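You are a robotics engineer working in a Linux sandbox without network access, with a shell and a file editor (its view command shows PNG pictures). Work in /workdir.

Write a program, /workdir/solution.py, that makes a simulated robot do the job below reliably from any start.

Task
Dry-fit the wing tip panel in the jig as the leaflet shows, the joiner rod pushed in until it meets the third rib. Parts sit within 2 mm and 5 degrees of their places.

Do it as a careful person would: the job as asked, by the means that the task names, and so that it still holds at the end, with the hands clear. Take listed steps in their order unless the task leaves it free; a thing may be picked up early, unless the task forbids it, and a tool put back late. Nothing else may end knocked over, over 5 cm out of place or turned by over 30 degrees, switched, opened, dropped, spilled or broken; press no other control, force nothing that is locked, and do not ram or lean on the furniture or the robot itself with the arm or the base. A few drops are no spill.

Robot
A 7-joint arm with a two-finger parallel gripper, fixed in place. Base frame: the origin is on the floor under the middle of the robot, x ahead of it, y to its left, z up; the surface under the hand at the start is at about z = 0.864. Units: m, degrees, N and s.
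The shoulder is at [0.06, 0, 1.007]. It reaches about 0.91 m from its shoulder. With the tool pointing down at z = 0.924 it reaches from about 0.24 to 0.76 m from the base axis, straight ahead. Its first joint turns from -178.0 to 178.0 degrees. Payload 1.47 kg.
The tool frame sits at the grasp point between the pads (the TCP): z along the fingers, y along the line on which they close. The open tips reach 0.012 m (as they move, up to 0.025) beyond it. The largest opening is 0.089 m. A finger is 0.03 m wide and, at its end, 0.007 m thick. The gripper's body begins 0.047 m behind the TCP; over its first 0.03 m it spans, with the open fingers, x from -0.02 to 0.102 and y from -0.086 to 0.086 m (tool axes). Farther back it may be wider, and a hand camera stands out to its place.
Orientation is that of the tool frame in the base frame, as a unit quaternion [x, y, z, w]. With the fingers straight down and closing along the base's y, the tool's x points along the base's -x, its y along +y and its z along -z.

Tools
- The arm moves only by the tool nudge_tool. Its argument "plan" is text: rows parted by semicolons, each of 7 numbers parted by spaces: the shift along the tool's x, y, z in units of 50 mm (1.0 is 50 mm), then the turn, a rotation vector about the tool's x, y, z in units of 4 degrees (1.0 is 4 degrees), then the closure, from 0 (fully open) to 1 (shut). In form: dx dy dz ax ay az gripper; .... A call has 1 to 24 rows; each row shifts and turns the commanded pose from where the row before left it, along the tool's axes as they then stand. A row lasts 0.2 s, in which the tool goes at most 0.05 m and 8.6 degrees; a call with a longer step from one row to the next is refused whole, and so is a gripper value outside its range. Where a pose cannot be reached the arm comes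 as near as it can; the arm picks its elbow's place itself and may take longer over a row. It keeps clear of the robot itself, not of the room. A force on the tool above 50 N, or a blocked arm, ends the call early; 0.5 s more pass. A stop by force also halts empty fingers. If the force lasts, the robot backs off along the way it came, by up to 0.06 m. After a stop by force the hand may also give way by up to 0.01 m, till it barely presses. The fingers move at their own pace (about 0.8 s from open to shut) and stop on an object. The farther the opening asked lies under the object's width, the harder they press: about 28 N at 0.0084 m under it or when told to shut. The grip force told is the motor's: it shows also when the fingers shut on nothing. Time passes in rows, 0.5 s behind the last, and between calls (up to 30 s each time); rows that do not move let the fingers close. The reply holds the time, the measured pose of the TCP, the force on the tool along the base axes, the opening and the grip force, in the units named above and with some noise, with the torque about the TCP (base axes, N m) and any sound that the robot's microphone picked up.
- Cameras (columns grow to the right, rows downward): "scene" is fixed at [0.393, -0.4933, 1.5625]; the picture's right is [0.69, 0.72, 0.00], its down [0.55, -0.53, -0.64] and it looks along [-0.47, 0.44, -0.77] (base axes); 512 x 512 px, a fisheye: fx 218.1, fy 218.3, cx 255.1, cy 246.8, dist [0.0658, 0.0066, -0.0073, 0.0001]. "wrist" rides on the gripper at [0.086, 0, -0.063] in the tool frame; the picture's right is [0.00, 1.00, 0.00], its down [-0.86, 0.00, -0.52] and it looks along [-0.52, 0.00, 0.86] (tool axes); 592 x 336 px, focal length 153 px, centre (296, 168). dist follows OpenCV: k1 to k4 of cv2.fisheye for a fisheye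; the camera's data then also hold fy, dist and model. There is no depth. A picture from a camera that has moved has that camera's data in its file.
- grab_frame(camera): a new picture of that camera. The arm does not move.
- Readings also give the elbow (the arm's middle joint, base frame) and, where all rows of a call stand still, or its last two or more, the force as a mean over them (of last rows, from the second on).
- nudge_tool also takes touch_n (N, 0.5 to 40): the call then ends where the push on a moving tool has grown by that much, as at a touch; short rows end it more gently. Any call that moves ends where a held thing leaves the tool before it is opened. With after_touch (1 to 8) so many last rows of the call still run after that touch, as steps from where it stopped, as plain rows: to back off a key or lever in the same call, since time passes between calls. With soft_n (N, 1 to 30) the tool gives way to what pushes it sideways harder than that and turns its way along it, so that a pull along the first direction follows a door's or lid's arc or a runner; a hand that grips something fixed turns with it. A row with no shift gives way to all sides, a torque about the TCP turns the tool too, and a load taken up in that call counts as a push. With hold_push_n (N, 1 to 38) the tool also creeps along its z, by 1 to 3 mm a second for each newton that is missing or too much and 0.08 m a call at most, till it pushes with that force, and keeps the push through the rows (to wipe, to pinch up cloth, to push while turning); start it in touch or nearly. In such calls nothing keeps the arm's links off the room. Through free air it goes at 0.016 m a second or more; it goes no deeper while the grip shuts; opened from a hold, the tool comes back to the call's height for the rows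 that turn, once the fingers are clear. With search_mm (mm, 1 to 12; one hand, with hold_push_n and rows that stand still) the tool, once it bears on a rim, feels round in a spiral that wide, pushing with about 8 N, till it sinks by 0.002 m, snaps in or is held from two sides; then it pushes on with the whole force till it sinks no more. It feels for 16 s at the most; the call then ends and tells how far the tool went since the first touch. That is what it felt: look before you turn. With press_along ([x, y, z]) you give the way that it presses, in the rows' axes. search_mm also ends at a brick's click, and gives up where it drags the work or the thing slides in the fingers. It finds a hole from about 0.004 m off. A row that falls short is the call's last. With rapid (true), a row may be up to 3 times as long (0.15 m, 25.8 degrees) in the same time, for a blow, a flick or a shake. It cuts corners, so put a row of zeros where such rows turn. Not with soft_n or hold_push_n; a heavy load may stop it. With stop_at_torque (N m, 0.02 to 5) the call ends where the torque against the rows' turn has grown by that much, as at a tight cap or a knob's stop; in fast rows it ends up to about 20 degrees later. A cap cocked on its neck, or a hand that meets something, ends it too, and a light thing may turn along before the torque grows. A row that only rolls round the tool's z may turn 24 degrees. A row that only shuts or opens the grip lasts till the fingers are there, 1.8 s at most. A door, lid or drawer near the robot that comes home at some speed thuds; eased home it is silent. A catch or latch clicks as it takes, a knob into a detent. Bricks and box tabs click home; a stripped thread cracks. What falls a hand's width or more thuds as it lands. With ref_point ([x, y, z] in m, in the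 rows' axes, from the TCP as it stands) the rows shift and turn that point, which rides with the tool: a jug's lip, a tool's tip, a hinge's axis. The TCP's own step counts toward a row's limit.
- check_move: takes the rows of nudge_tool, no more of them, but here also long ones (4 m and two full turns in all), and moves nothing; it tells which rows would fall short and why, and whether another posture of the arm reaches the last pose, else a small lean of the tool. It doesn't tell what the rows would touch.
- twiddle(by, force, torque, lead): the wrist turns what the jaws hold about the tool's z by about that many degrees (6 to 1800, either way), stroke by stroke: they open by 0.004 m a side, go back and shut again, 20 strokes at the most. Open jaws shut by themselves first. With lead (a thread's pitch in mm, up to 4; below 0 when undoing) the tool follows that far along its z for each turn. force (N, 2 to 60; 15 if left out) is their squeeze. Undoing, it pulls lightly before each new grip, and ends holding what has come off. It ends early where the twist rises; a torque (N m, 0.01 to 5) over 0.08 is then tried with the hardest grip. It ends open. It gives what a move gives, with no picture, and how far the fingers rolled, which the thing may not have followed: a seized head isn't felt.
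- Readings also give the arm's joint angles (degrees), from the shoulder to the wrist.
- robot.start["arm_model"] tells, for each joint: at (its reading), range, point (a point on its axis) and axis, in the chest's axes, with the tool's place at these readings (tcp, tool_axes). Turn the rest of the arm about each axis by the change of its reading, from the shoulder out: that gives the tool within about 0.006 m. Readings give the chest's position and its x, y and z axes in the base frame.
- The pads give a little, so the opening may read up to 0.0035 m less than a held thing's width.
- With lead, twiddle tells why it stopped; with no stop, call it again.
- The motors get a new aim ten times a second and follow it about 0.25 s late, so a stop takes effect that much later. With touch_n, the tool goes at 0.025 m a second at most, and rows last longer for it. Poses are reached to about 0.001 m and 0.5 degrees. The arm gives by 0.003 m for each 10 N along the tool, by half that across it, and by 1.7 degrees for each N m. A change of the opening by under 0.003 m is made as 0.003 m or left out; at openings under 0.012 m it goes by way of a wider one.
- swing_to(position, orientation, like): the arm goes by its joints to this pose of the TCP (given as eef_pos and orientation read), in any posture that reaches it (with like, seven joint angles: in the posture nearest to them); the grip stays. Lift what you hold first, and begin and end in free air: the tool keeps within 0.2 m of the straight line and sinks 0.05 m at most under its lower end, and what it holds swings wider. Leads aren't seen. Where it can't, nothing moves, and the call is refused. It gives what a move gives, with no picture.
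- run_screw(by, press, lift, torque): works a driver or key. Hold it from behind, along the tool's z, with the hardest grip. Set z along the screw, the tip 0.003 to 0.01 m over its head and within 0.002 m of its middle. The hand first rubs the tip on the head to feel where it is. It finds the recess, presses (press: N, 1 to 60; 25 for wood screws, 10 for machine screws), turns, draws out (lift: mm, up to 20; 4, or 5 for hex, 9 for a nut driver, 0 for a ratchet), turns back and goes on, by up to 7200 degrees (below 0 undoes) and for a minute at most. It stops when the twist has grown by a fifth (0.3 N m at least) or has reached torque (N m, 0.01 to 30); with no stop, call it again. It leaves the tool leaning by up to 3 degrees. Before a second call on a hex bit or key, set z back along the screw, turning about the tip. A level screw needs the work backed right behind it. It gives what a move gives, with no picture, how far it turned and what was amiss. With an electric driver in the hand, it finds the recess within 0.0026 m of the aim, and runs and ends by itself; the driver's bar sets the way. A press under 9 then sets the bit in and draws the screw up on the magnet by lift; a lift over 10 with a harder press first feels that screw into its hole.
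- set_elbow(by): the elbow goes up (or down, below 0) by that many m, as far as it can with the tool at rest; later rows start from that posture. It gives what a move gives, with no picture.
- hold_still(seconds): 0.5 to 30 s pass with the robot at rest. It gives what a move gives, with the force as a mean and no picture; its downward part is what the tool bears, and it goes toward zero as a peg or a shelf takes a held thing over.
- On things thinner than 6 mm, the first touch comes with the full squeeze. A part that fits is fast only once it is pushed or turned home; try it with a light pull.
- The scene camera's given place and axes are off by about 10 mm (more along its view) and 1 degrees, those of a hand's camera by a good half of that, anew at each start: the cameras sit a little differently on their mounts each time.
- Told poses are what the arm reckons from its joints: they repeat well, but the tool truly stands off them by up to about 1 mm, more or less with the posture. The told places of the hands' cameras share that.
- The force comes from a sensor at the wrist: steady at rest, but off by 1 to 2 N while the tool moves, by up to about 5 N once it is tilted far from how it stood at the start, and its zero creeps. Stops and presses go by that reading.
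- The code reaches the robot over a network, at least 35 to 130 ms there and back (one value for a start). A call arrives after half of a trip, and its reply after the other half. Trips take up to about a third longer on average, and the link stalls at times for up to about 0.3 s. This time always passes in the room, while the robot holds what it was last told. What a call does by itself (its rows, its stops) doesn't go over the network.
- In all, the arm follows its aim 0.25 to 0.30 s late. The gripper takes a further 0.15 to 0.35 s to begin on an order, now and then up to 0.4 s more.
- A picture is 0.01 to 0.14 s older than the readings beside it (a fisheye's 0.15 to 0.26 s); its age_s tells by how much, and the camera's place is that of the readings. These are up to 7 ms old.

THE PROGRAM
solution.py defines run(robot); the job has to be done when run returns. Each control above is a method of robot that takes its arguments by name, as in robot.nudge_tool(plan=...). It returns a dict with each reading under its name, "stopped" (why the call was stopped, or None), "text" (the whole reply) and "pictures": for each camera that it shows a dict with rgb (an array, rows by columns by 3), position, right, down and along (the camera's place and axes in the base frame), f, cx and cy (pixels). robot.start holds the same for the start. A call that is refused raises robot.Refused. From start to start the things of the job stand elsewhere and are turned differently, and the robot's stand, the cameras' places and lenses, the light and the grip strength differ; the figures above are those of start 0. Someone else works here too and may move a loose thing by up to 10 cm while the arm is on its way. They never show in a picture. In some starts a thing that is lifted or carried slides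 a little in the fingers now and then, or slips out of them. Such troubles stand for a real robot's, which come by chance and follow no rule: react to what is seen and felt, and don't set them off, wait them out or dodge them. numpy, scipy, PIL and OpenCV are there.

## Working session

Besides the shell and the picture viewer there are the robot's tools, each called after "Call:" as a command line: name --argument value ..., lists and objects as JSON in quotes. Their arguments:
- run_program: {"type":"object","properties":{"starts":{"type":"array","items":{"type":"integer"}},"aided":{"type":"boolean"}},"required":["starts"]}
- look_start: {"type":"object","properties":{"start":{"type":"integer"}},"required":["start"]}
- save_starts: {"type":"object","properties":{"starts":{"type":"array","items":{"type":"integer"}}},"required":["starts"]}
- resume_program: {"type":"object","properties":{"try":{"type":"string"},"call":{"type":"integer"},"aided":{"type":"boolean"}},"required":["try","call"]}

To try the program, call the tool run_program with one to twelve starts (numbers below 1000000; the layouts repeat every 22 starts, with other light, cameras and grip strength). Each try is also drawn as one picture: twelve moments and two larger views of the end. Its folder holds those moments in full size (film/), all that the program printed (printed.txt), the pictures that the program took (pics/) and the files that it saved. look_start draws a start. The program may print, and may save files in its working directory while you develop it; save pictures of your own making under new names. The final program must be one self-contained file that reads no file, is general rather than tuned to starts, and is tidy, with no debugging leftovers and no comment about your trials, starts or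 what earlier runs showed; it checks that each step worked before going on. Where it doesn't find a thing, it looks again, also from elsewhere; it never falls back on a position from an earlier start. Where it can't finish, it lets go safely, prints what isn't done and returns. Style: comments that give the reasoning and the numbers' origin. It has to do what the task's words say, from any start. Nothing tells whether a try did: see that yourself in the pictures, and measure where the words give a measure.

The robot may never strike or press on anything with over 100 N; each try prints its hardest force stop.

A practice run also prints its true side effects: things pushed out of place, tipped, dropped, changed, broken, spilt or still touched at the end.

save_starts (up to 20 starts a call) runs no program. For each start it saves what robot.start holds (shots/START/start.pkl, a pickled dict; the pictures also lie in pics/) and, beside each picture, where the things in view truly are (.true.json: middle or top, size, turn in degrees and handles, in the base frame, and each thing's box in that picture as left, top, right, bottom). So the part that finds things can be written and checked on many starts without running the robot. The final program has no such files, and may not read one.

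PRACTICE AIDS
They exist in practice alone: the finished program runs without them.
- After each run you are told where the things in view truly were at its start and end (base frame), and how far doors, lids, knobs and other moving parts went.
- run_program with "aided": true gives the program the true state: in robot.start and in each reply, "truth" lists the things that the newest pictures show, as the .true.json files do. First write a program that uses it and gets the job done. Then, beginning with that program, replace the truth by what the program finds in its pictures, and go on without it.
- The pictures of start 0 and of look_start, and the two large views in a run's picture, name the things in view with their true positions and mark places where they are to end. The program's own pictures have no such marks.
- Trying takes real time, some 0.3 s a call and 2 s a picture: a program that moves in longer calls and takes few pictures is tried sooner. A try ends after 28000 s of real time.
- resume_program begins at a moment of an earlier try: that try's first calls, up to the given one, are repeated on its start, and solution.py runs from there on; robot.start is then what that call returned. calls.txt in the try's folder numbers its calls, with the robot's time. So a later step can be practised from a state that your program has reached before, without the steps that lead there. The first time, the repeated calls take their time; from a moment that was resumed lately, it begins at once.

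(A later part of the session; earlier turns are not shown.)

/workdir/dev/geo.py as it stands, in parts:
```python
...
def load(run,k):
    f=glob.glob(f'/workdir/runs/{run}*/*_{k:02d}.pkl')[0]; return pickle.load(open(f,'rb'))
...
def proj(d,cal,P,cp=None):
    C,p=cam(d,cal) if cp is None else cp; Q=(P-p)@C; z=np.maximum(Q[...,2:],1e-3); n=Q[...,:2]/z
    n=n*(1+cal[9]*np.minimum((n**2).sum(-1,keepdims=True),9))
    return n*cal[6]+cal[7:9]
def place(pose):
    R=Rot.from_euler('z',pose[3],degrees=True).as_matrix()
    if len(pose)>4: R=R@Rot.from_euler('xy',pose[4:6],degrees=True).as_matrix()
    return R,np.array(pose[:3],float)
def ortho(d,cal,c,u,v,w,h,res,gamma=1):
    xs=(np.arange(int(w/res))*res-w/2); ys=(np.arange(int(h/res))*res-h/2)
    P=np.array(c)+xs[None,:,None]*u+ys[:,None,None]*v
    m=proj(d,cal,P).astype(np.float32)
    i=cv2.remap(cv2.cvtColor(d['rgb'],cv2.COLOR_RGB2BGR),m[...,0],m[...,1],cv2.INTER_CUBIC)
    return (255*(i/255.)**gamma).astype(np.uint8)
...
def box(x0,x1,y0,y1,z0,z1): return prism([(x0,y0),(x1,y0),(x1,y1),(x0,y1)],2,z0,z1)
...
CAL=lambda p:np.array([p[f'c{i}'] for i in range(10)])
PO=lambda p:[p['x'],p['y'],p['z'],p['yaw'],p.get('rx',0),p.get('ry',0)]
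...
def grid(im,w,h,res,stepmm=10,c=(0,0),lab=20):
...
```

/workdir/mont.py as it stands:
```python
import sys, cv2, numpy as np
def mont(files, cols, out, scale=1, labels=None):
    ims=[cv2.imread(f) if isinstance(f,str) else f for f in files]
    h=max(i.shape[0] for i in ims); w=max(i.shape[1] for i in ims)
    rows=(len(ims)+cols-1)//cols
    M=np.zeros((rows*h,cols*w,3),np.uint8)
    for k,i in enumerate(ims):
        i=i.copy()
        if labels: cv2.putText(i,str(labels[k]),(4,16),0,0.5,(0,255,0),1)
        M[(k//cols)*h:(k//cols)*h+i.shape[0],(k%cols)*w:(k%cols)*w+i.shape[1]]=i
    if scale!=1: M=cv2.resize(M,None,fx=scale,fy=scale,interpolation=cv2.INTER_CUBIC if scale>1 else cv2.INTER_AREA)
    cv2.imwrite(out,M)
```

View /workdir/v/a.png

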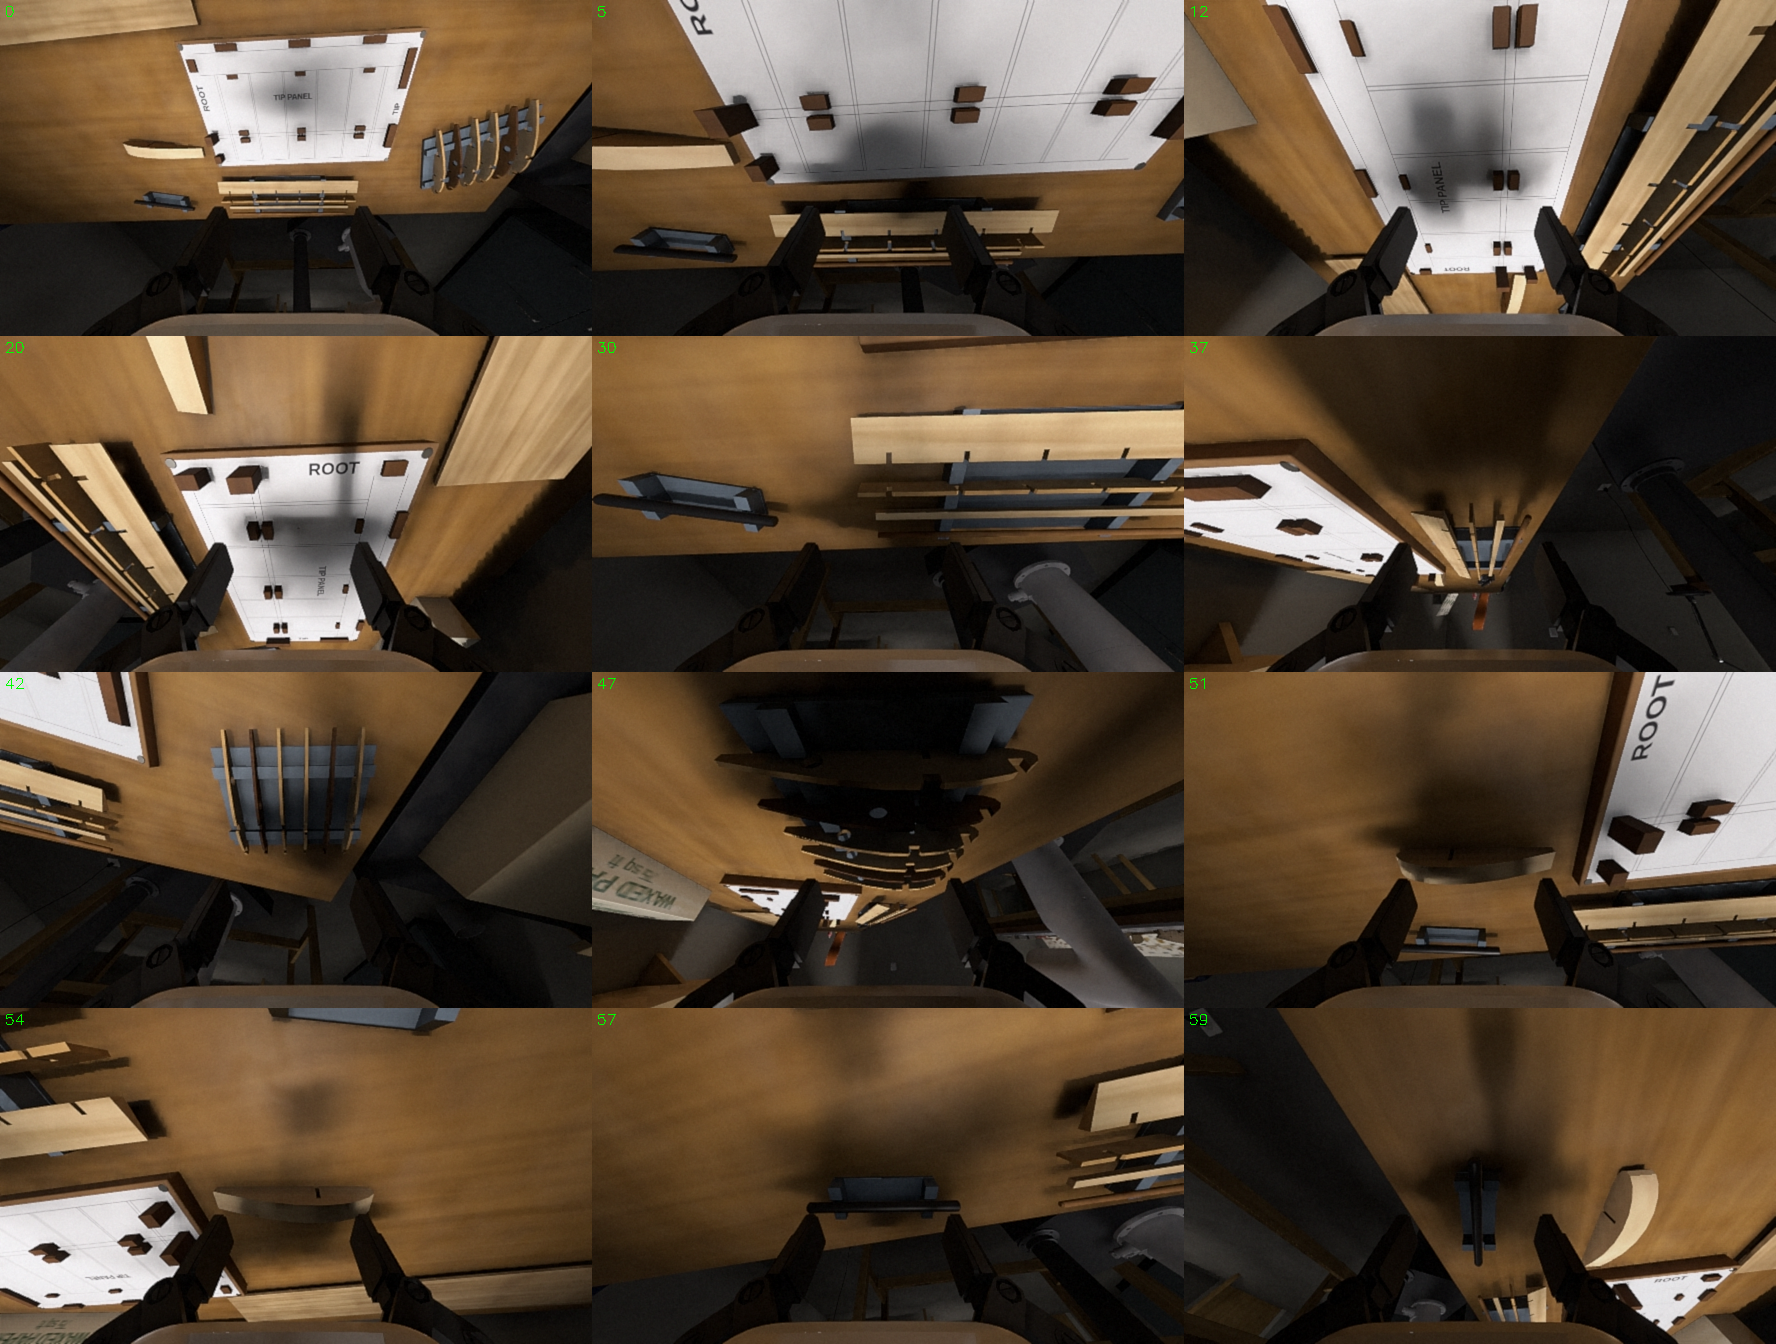

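```bash
cd /workdir; cat > /tmp/a.py <<'E'
import sys; sys.path.insert(0,'/workdir/dev')
from geo import *
import json
ims=[]
for s in range(22):
    d=pickle.load(open(f'shots/{s}/start.pkl','rb'))
    T={}
    for c in ('scene','wrist'):
        j=json.load(open(f'shots/{s}/pics/000_{c}.true.json'))
        for t in j['things']: T[t['name']]=t
    f=lambda n:(f"({T[n]['centre'][0]*1000:4.0f},{T[n]['centre'][1]*1000:4.0f},{T[n]['yaw']:4.0f})" if n in T else ' '*16)
    print(f'{s:2d}',np.round(np.array(d['eef_pos'])*1000),'rest',f('stick rest'),'hold',f('rib holder'),'blk',f('slotted tip block'),'rod',f('carbon joiner rod'),'leaf',f('wing panel leaflet'))
    ims.append(cv2.cvtColor(d['pictures']['wrist']['rgb'],cv2.COLOR_RGB2BGR))
print(d.keys()); print(d['arm_model'])
mont(ims,4,'v/a.png',0.75,list(range(22)))
E
python3 /tmp/a.py
```

```text
 0 [ 430.  240. 1199.] rest ( 280, 329, -48) hold ( 551, 158, -72) blk (  28, 746, 132) rod ( 146, 624, -19) leaf ( 617, 576, -45)
 1 [ 317.   46. 1224.] rest                  hold                  blk ( 112, 791,  35) rod (  69, 554, -38) leaf                 
 2 [ 228.  412. 1155.] rest ( 196, 338, -48) hold ( 493, 261, -36) blk (  75, 724, 169) rod (  18, 508, -59) leaf ( 524, 610, -45)
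 3 [ 413.  301. 1159.] rest ( 114, 416, -47) hold ( 440, 222, -27) blk (  39, 669,-143) rod ( -94, 614, -58) leaf ( 476, 646, -45)
 4 [ 104.  368. 1130.] rest ( 255, 364, -48) hold                  blk ( 195, 660, -43) rod (  58, 522, -27) leaf                 
 5 [ 427.   50. 1138.] rest                  hold ( 429, 166, -65) blk (  70, 710,-160) rod ( -51, 564, -29) leaf                 
 6 [ 121.  429. 1158.] rest ( 152, 452, -38) hold ( 379, 297, -48) blk (  32, 757,   6) rod ( -68, 633, -38) leaf ( 476, 717, -45)
 7 [  83.  523. 1116.] rest ( 126, 393, -44) hold                  blk (  50, 731, 116) rod ( -61, 588, -23) leaf ( 476, 646, -45)
 8 [  -2.  367. 1194.] rest ( 131, 475, -50) hold                  blk (  59, 777, 130) rod ( -58, 635, -32) leaf                 
 9 [ 365.  -12. 1139.] rest                  hold ( 543, 207, -27) blk (  66, 771, -99) rod ( 152, 631, -59) leaf                 
10 [ 221.  443. 1118.] rest ( 188, 487, -54) hold ( 532, 315, -80) blk ( 120, 768,-101) rod (  -4, 654, -58) leaf ( 553, 714, -44)
11 [ 386.   65. 1134.] rest ( 258, 335, -46) hold ( 545, 222, -68) blk ( -13, 719, -47) rod (  84, 576, -79) leaf                 
12 [  93.  380. 1211.] rest ( 293, 377, -49) hold                  blk ( 202, 717, 163) rod (  95, 588, -12) leaf                 
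13 [ 167.  354. 1220.] rest ( 213, 397, -39) hold                  blk (  96, 764,  35) rod (  18, 622, -54) leaf                 
14 [ 404.  225. 1188.] rest ( 272, 421, -45) hold ( 591, 261, -16) blk ( 156, 689,-103) rod (  82, 632, -60) leaf                 
15 [ 389.  250. 1195.] rest ( 236, 376, -44) hold ( 493, 169, -61) blk ( 174, 710,-123) rod (  38, 619, -20) leaf ( 578, 616, -45)
16 [  -9.  438. 1115.] rest ( 214, 399, -47) hold                  blk (  39, 707,  90) rod (  19, 549, -43) leaf                 
17 [ 162.  424. 1170.] rest ( 173, 430, -52) hold ( 491, 420, -44) blk ( -84, 769, 125) rod (  20, 707, -63) leaf ( 476, 717, -45)
18 [ 382.  262. 1137.] rest ( 474, 179, -95) hold                  blk ( 471, 578,   5) rod ( 526, 573, -97) leaf                 
19 [ 348.  305. 1125.] rest ( 211, 379, -44) hold ( 537, 272, -64) blk (  65, 756, 109) rod (  59, 564, -54) leaf ( 547, 646, -45)
20 [ 383.   81. 1212.] rest                  hold                  blk ( 154, 762,  -8) rod (  63, 556, -53) leaf                 
21 [ 187.  403. 1137.] rest ( 278, 342, -45) hold                  blk ( 184, 641,-179) rod (  71, 610, -33) leaf                 
dict_keys(['stopped', 'text', 't', 'eef_pos', 'orientation', 'contact_force', 'torque', 'grip_width', 'grasp_force', 'joint angles', 'elbow', 'chest position', 'chest axes', 'pictures', 'arm_model'])
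{'at': [71.25, -9.34, 1.11, 99.12, 0.18, 90.25, -107.51], 'range': [[-175.0, 175.0], [-116.0, 118.0], [-175.0, 175.0], [-3.0, 181.0], [-175.0, 175.0], [-95.0, 178.0], [-175.0, 175.0]], 'point': [[0.06, 0.0, 0.0], [0.06, 0.0, 0.0], [0.0447, -0.045, 0.2891], [0.0604, 0.0043, 0.2976], [0.164, 0.3305, 0.3765], [0.164, 0.3305, 0.3765], [0.187, 0.4029, 0.2795]], 'axis': [[0.0, 0.0, 1.0], [-0.9469, 0.3215, 0.0], [-0.0522, -0.1537, 0.9867], [-0.9529, 0.3033, -0.0031], [0.3033, 0.9529, 0.0039], [-0.9529, 0.3033, 0.0], [-0.0001, -0.0004, -1.0]], 'slides': [False, False, False, False, False, False, False], 'tcp': [0.187, 0.4028, 0.1297], 'tool_axes': [[-1.0, 0.0026, 0.0001], [0.0026, 1.0, -0.0004], [-0.0001, -0.0004, -1.0]]}
```

View /workdir/v/a.png

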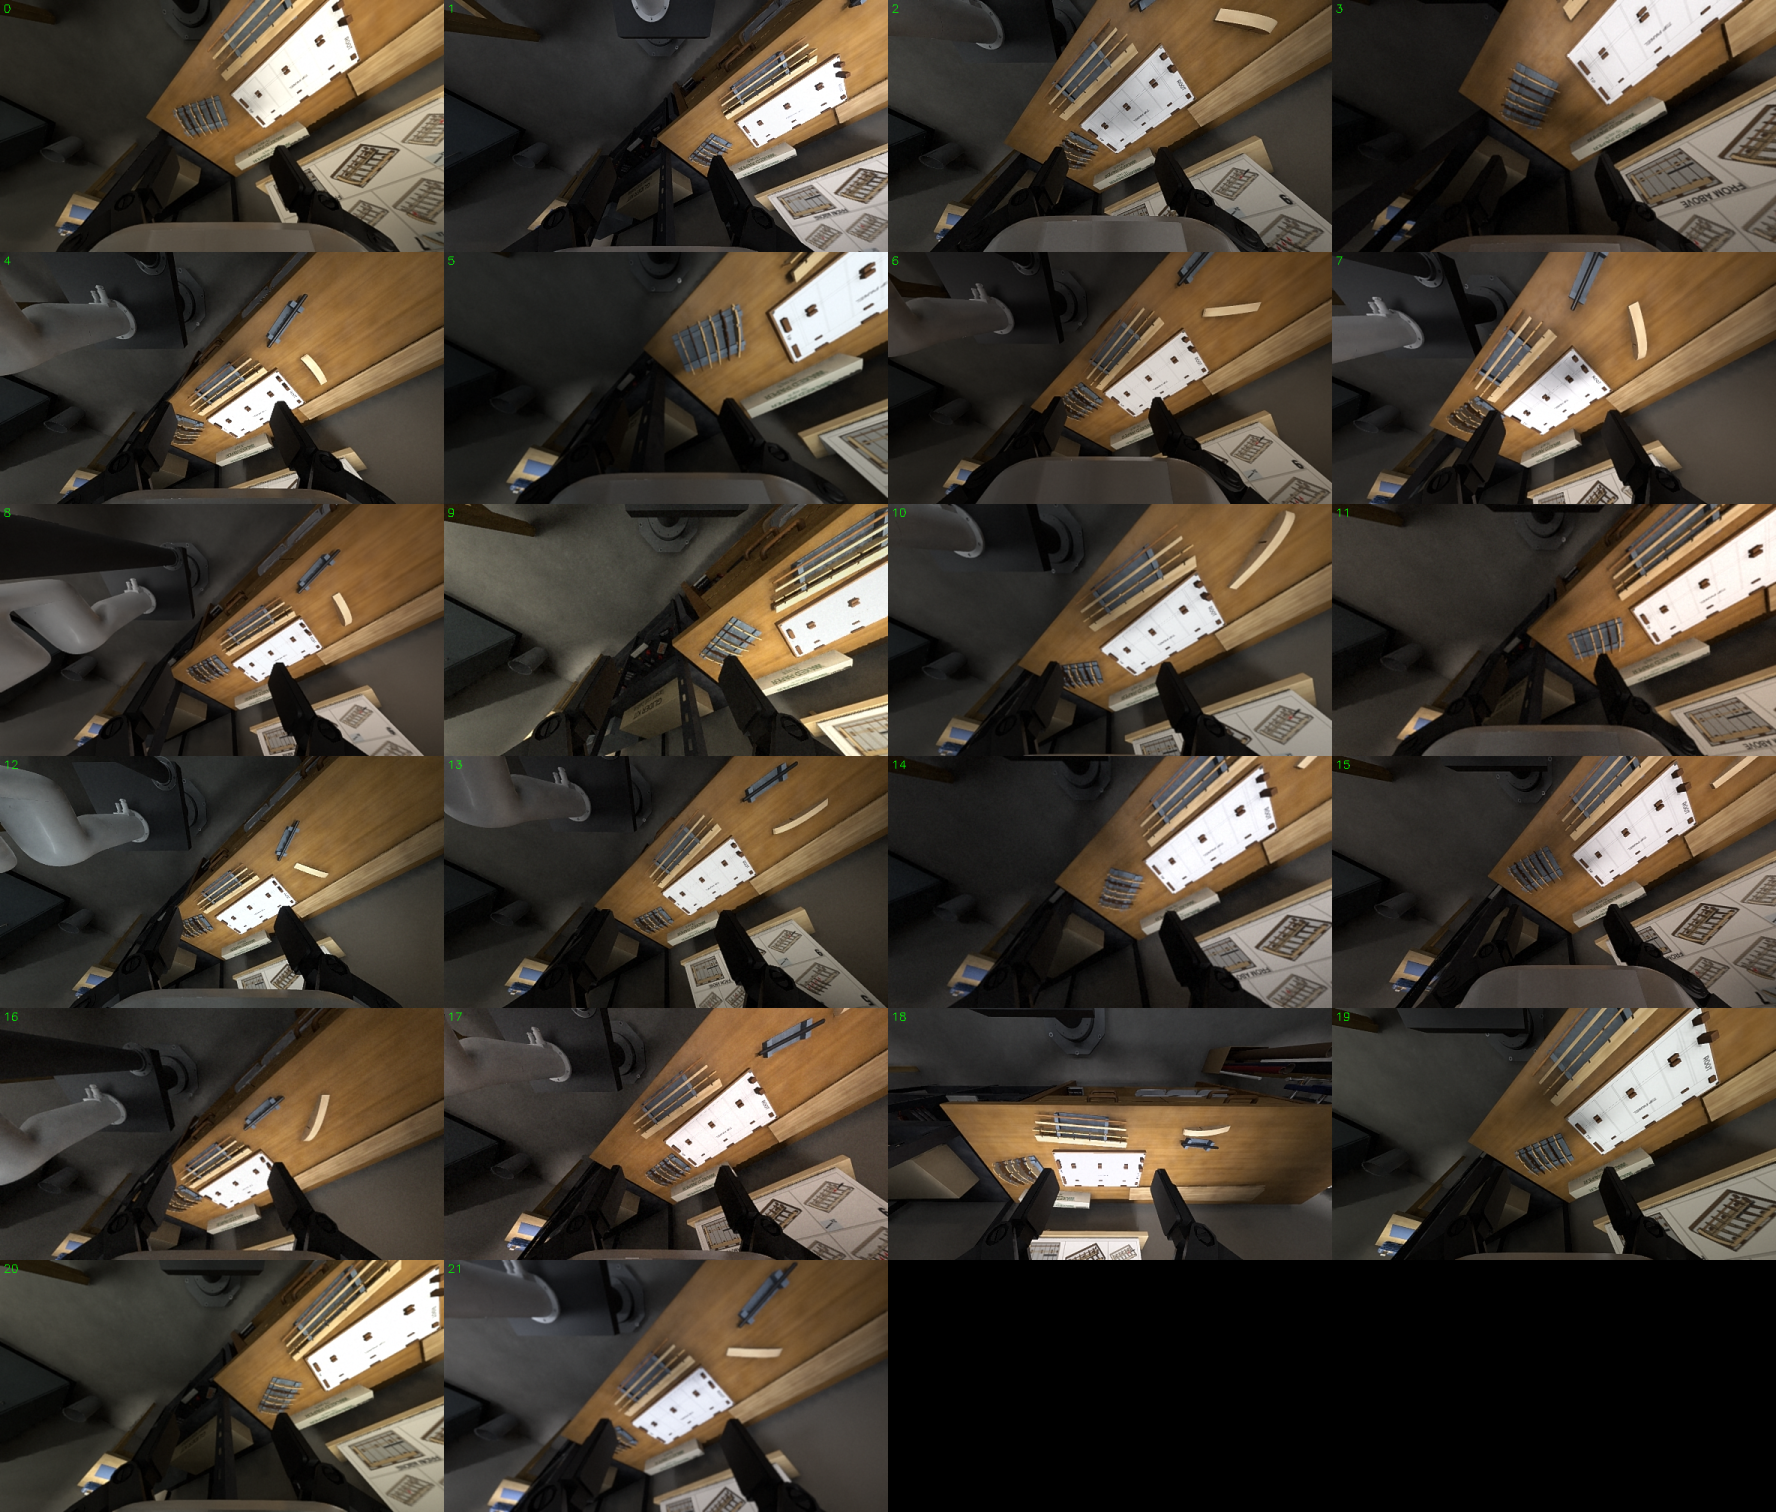

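```bash
cd /workdir; cat > /tmp/a.py <<'E'
import sys; sys.path.insert(0,'/workdir/dev')
from geo import *
par=pickle.load(open('dev/j3.pkl','rb')); cal=CAL(par); print({k:round(float(v),2) for k,v in par.items()})
ims=[]
for k in (0,2,4,7,8,10):
    d=load('007',k); im=cv2.resize(cv2.cvtColor(d['rgb'],cv2.COLOR_RGB2BGR),None,fx=2,fy=2,interpolation=cv2.INTER_CUBIC); im=(255*(im/255.)**.5).astype(np.uint8)
    w=d['w']*1000; tip=np.interp(w,[0,13,27,36,50,70,89],[24.2,25.3,25.1,24.5,22.5,18,12.2])
    for s in (1,-1):
        for b in (box(-15,15,*sorted((s*w/2,s*(w/2+7))),tip-17,tip),box(-15,15,*sorted((s*w/2,s*(w/2+13))),tip-45,tip-17)):
            for e in b[0]:
                uv=proj(d,cal,e@d['R'].T+d['eef']*1000)*2+.5; cv2.line(im,tuple(uv[0].astype(int).tolist()),tuple(uv[1].astype(int).tolist()),(0,255,0),1)
    ims.append(im[300:,200:1000]); print(w,d['f'],d['cx'],d['cy'])
mont(ims,2,'v/a.png',1)
for s in range(0,40,3):
    d=pickle.load(open(f'shots/{s}/start.pkl','rb')); p=d['pictures']['wrist']; R=Rot.from_quat(d['orientation']).as_matrix()
    print(s,p['f'],p['cx'],p['cy'],p['rgb'].shape,R.T@(np.array(p['position'])-d['eef_pos'])*1000,R.T@np.array(p['along']),p.get('dist'),list(p) if s==0 else '')
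E
python3 /tmp/a.py
```

```text
{'c0': 4.49, 'c1': -2.31, 'c2': -4.14, 'c3': 0.48, 'c4': -0.42, 'c5': 0.39, 'c6': 153.57, 'c7': 295.27, 'c8': 167.43, 'c9': -0.0, 'x': 267.4, 'y': 522.89, 'z': 880.52, 'yaw': -44.94, 'W': 330.36, 'H': 190.5, 'rx': 0.19, 'ry': 0.05, 'cx0': -100.1, 'cx1': -0.06, 'cx2': 100.08, 'cw': 7.93, 'cy': -35.1, 'ci': 1.79, 'co': 10.91, 'ch': 8.56, 'cc': 1.22, 'ccz': 1.93, 'px0': -159.34, 'px1': -148.43, 'py0': -42.75, 'py1': -27.3, 'ph': 25.67, 'qy0': -80.84, 'qy1': -67.44, 'qh': 17.45, 'ry0': 63.27, 'ry1': 62.79, 'rh': 4.72, 'tx0': 148.31, 'tx1': 159.53, 'ty0': 29.16, 'ty1': 78.85, 'th': 4.13, 'uy0': -64.83, 'uy1': -23.43, 'uh': 9.51, 'fy0': 52.15, 'fy1': 58.39, 'fh': 3.31, 'fw': 7.9, 'by0': 84.85, 'by1': 94.35, 'bh': 4.11, 'bw': 15.1, 'l1': 59.02, 'l2': 84.9, 'l3': -85.15, 'l4': -35.06, 'pitch': 50.05, 'lx': -0.06}
88.8 153.0 296.0 168.0
44.0 153.0 296.0 168.0
26.9 153.0 296.0 168.0
12.9 153.0 296.0 168.0
8.1 153.0 296.0 168.0
0.0 153.0 296.0 168.0
0 153.0 296.0 168.0 (336, 592, 3) [ 85.198   0.97  -62.   ] [-0.517 -0.002  0.856] None ['position', 'right', 'down', 'along', 'f', 'cx', 'cy', 'age_s', 'rgb']
3 153.0 296.0 168.0 (336, 592, 3) [ 87.028  -0.85  -62.522] [-0.516 -0.001  0.856] None 
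6 153.0 296.0 168.0 (336, 592, 3) [ 84.9    -0.776 -61.902] [-0.518 -0.001  0.855] None 
9 153.0 296.0 168.0 (336, 592, 3) [ 85.622   1.42  -62.224] [-0.519 -0.001  0.855] None 
12 153.0 296.0 168.0 (336, 592, 3) [ 86.1   2.  -62.1] [-0.517 -0.001  0.856] None 
15 153.0 296.0 168.0 (336, 592, 3) [ 83.5   1.2 -59.8] [-0.517  0.001  0.856] None 
18 153.0 296.0 168.0 (336, 592, 3) [ 86.4  -1.4 -62.1] [-0.517  0.     0.856] None 
21 153.0 296.0 168.0 (336, 592, 3) [ 86.308   1.755 -62.3  ] [-0.515 -0.001  0.857] None 
24 153.0 296.0 168.0 (336, 592, 3) [ 87.525  -0.2   -62.225] [-0.518  0.001  0.856] None 
27 153.0 296.0 168.0 (336, 592, 3) [ 85.321   1.471 -62.029] [-0.52  -0.     0.854] None 
30 153.0 296.0 168.0 (336, 592, 3) [ 87.174   0.225 -62.576] [-0.517  0.002  0.856] None 
33 153.0 296.0 168.0 (336, 592, 3) [ 87.6  -0.6 -62.1] [-0.517  0.001  0.856] None 
36 153.0 296.0 168.0 (336, 592, 3) [ 86.404   1.727 -62.4  ] [-0.517 -0.001  0.856] None 
39 153.0 296.0 168.0 (336, 592, 3) [ 85.5   1.5 -62.1] [-0.517 -0.     0.856] None 
```

View /workdir/v/a.png

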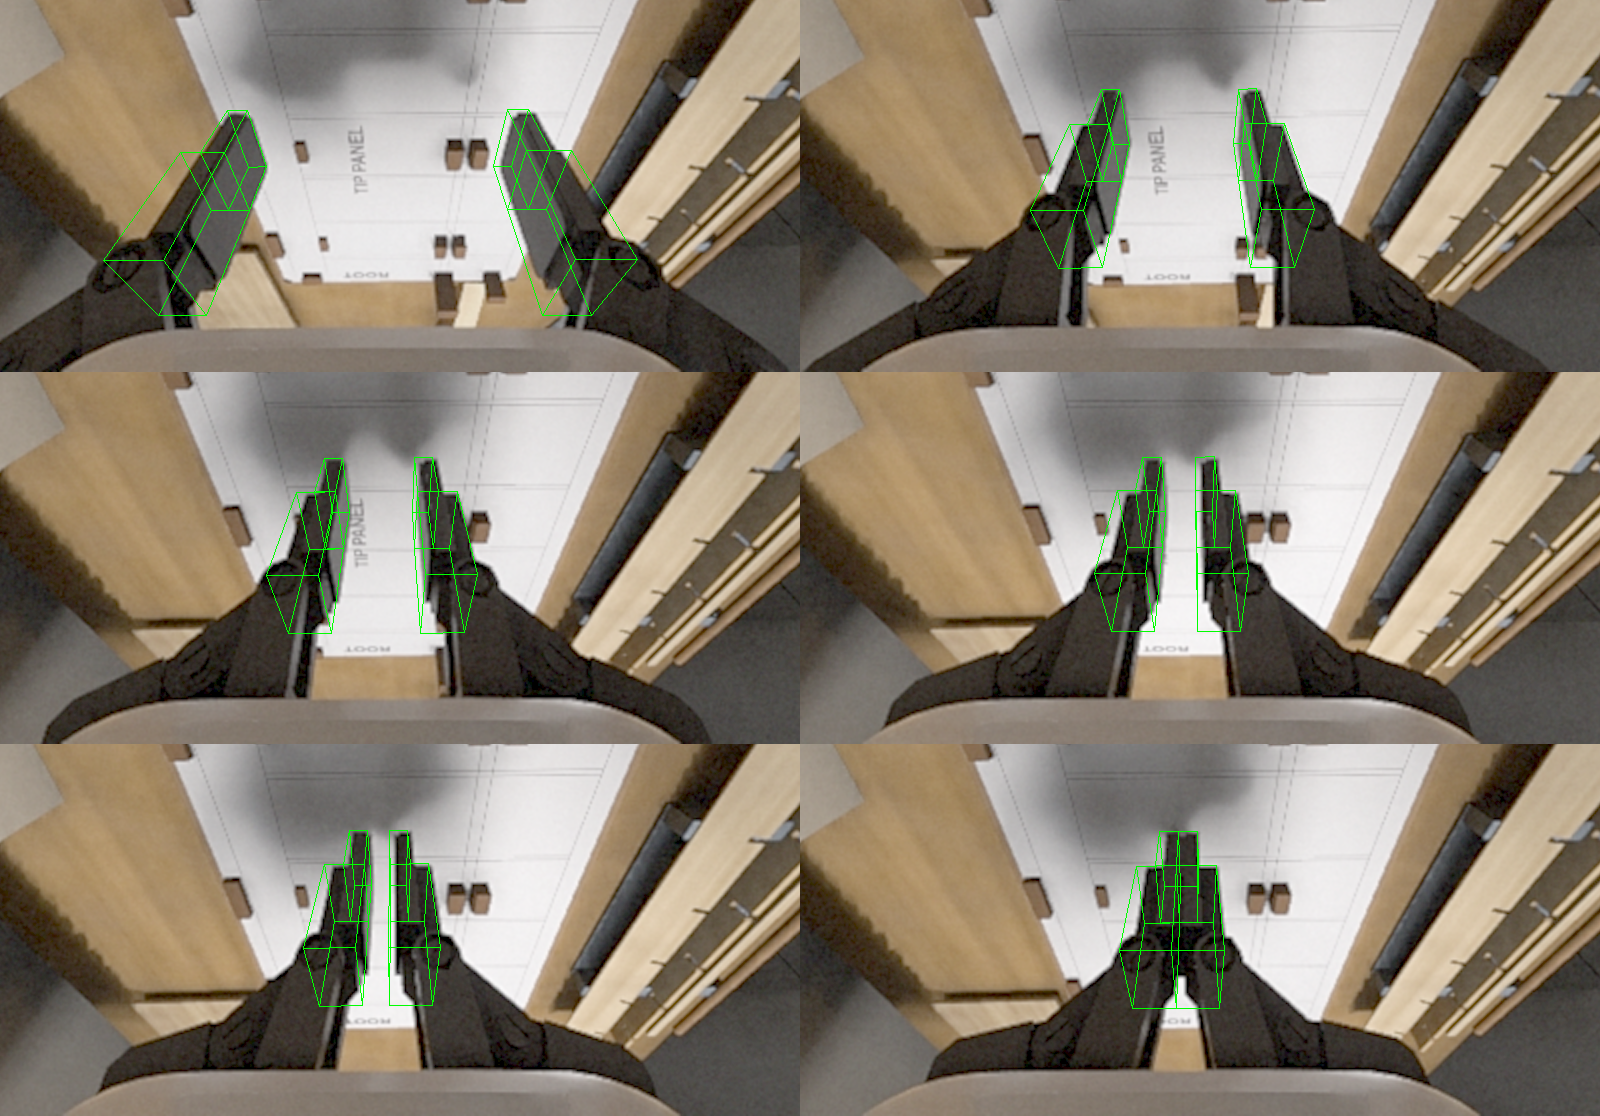

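```bash
cd /workdir; cat > /tmp/a.py <<'E'
import sys; sys.path.insert(0,'/workdir/dev')
from geo import *
par=pickle.load(open('dev/j3.pkl','rb')); cal=CAL(par); R,t=place(PO(par))
def V(k,c,w,h,res,g=.8):
    d=load('006',k); im=ortho(d,cal,t+R@np.array(c,float),R@[1,0,0],R@[0,-1,0],w,h,res,g); return grid(im,w,h,res,2,c[:2],10)
ims=[V(2,(-150,72,4.5),50,50,.1),V(20,(-150,72,4.5),50,50,.1),V(8,(150,55,4.1),50,70,.14),V(11,(150,55,4.1),50,70,.14),
     V(3,(-150,-55,17.5),70,70,.14),V(20,(-150,-55,26),70,70,.14),V(9,(150,-45,9.5),50,70,.14),V(11,(150,-45,9.5),50,70,.14),
     V(2,(-100,72,3.5),50,55,.11),V(6,(0,72,3.5),50,55,.11),V(12,(100,72,3.5),50,55,.11),V(13,(0,72,3.5),50,55,.11)]
mont(ims,4,'v/a.png',0.9)
E
python3 /tmp/a.py
```

```text
(no output)
```

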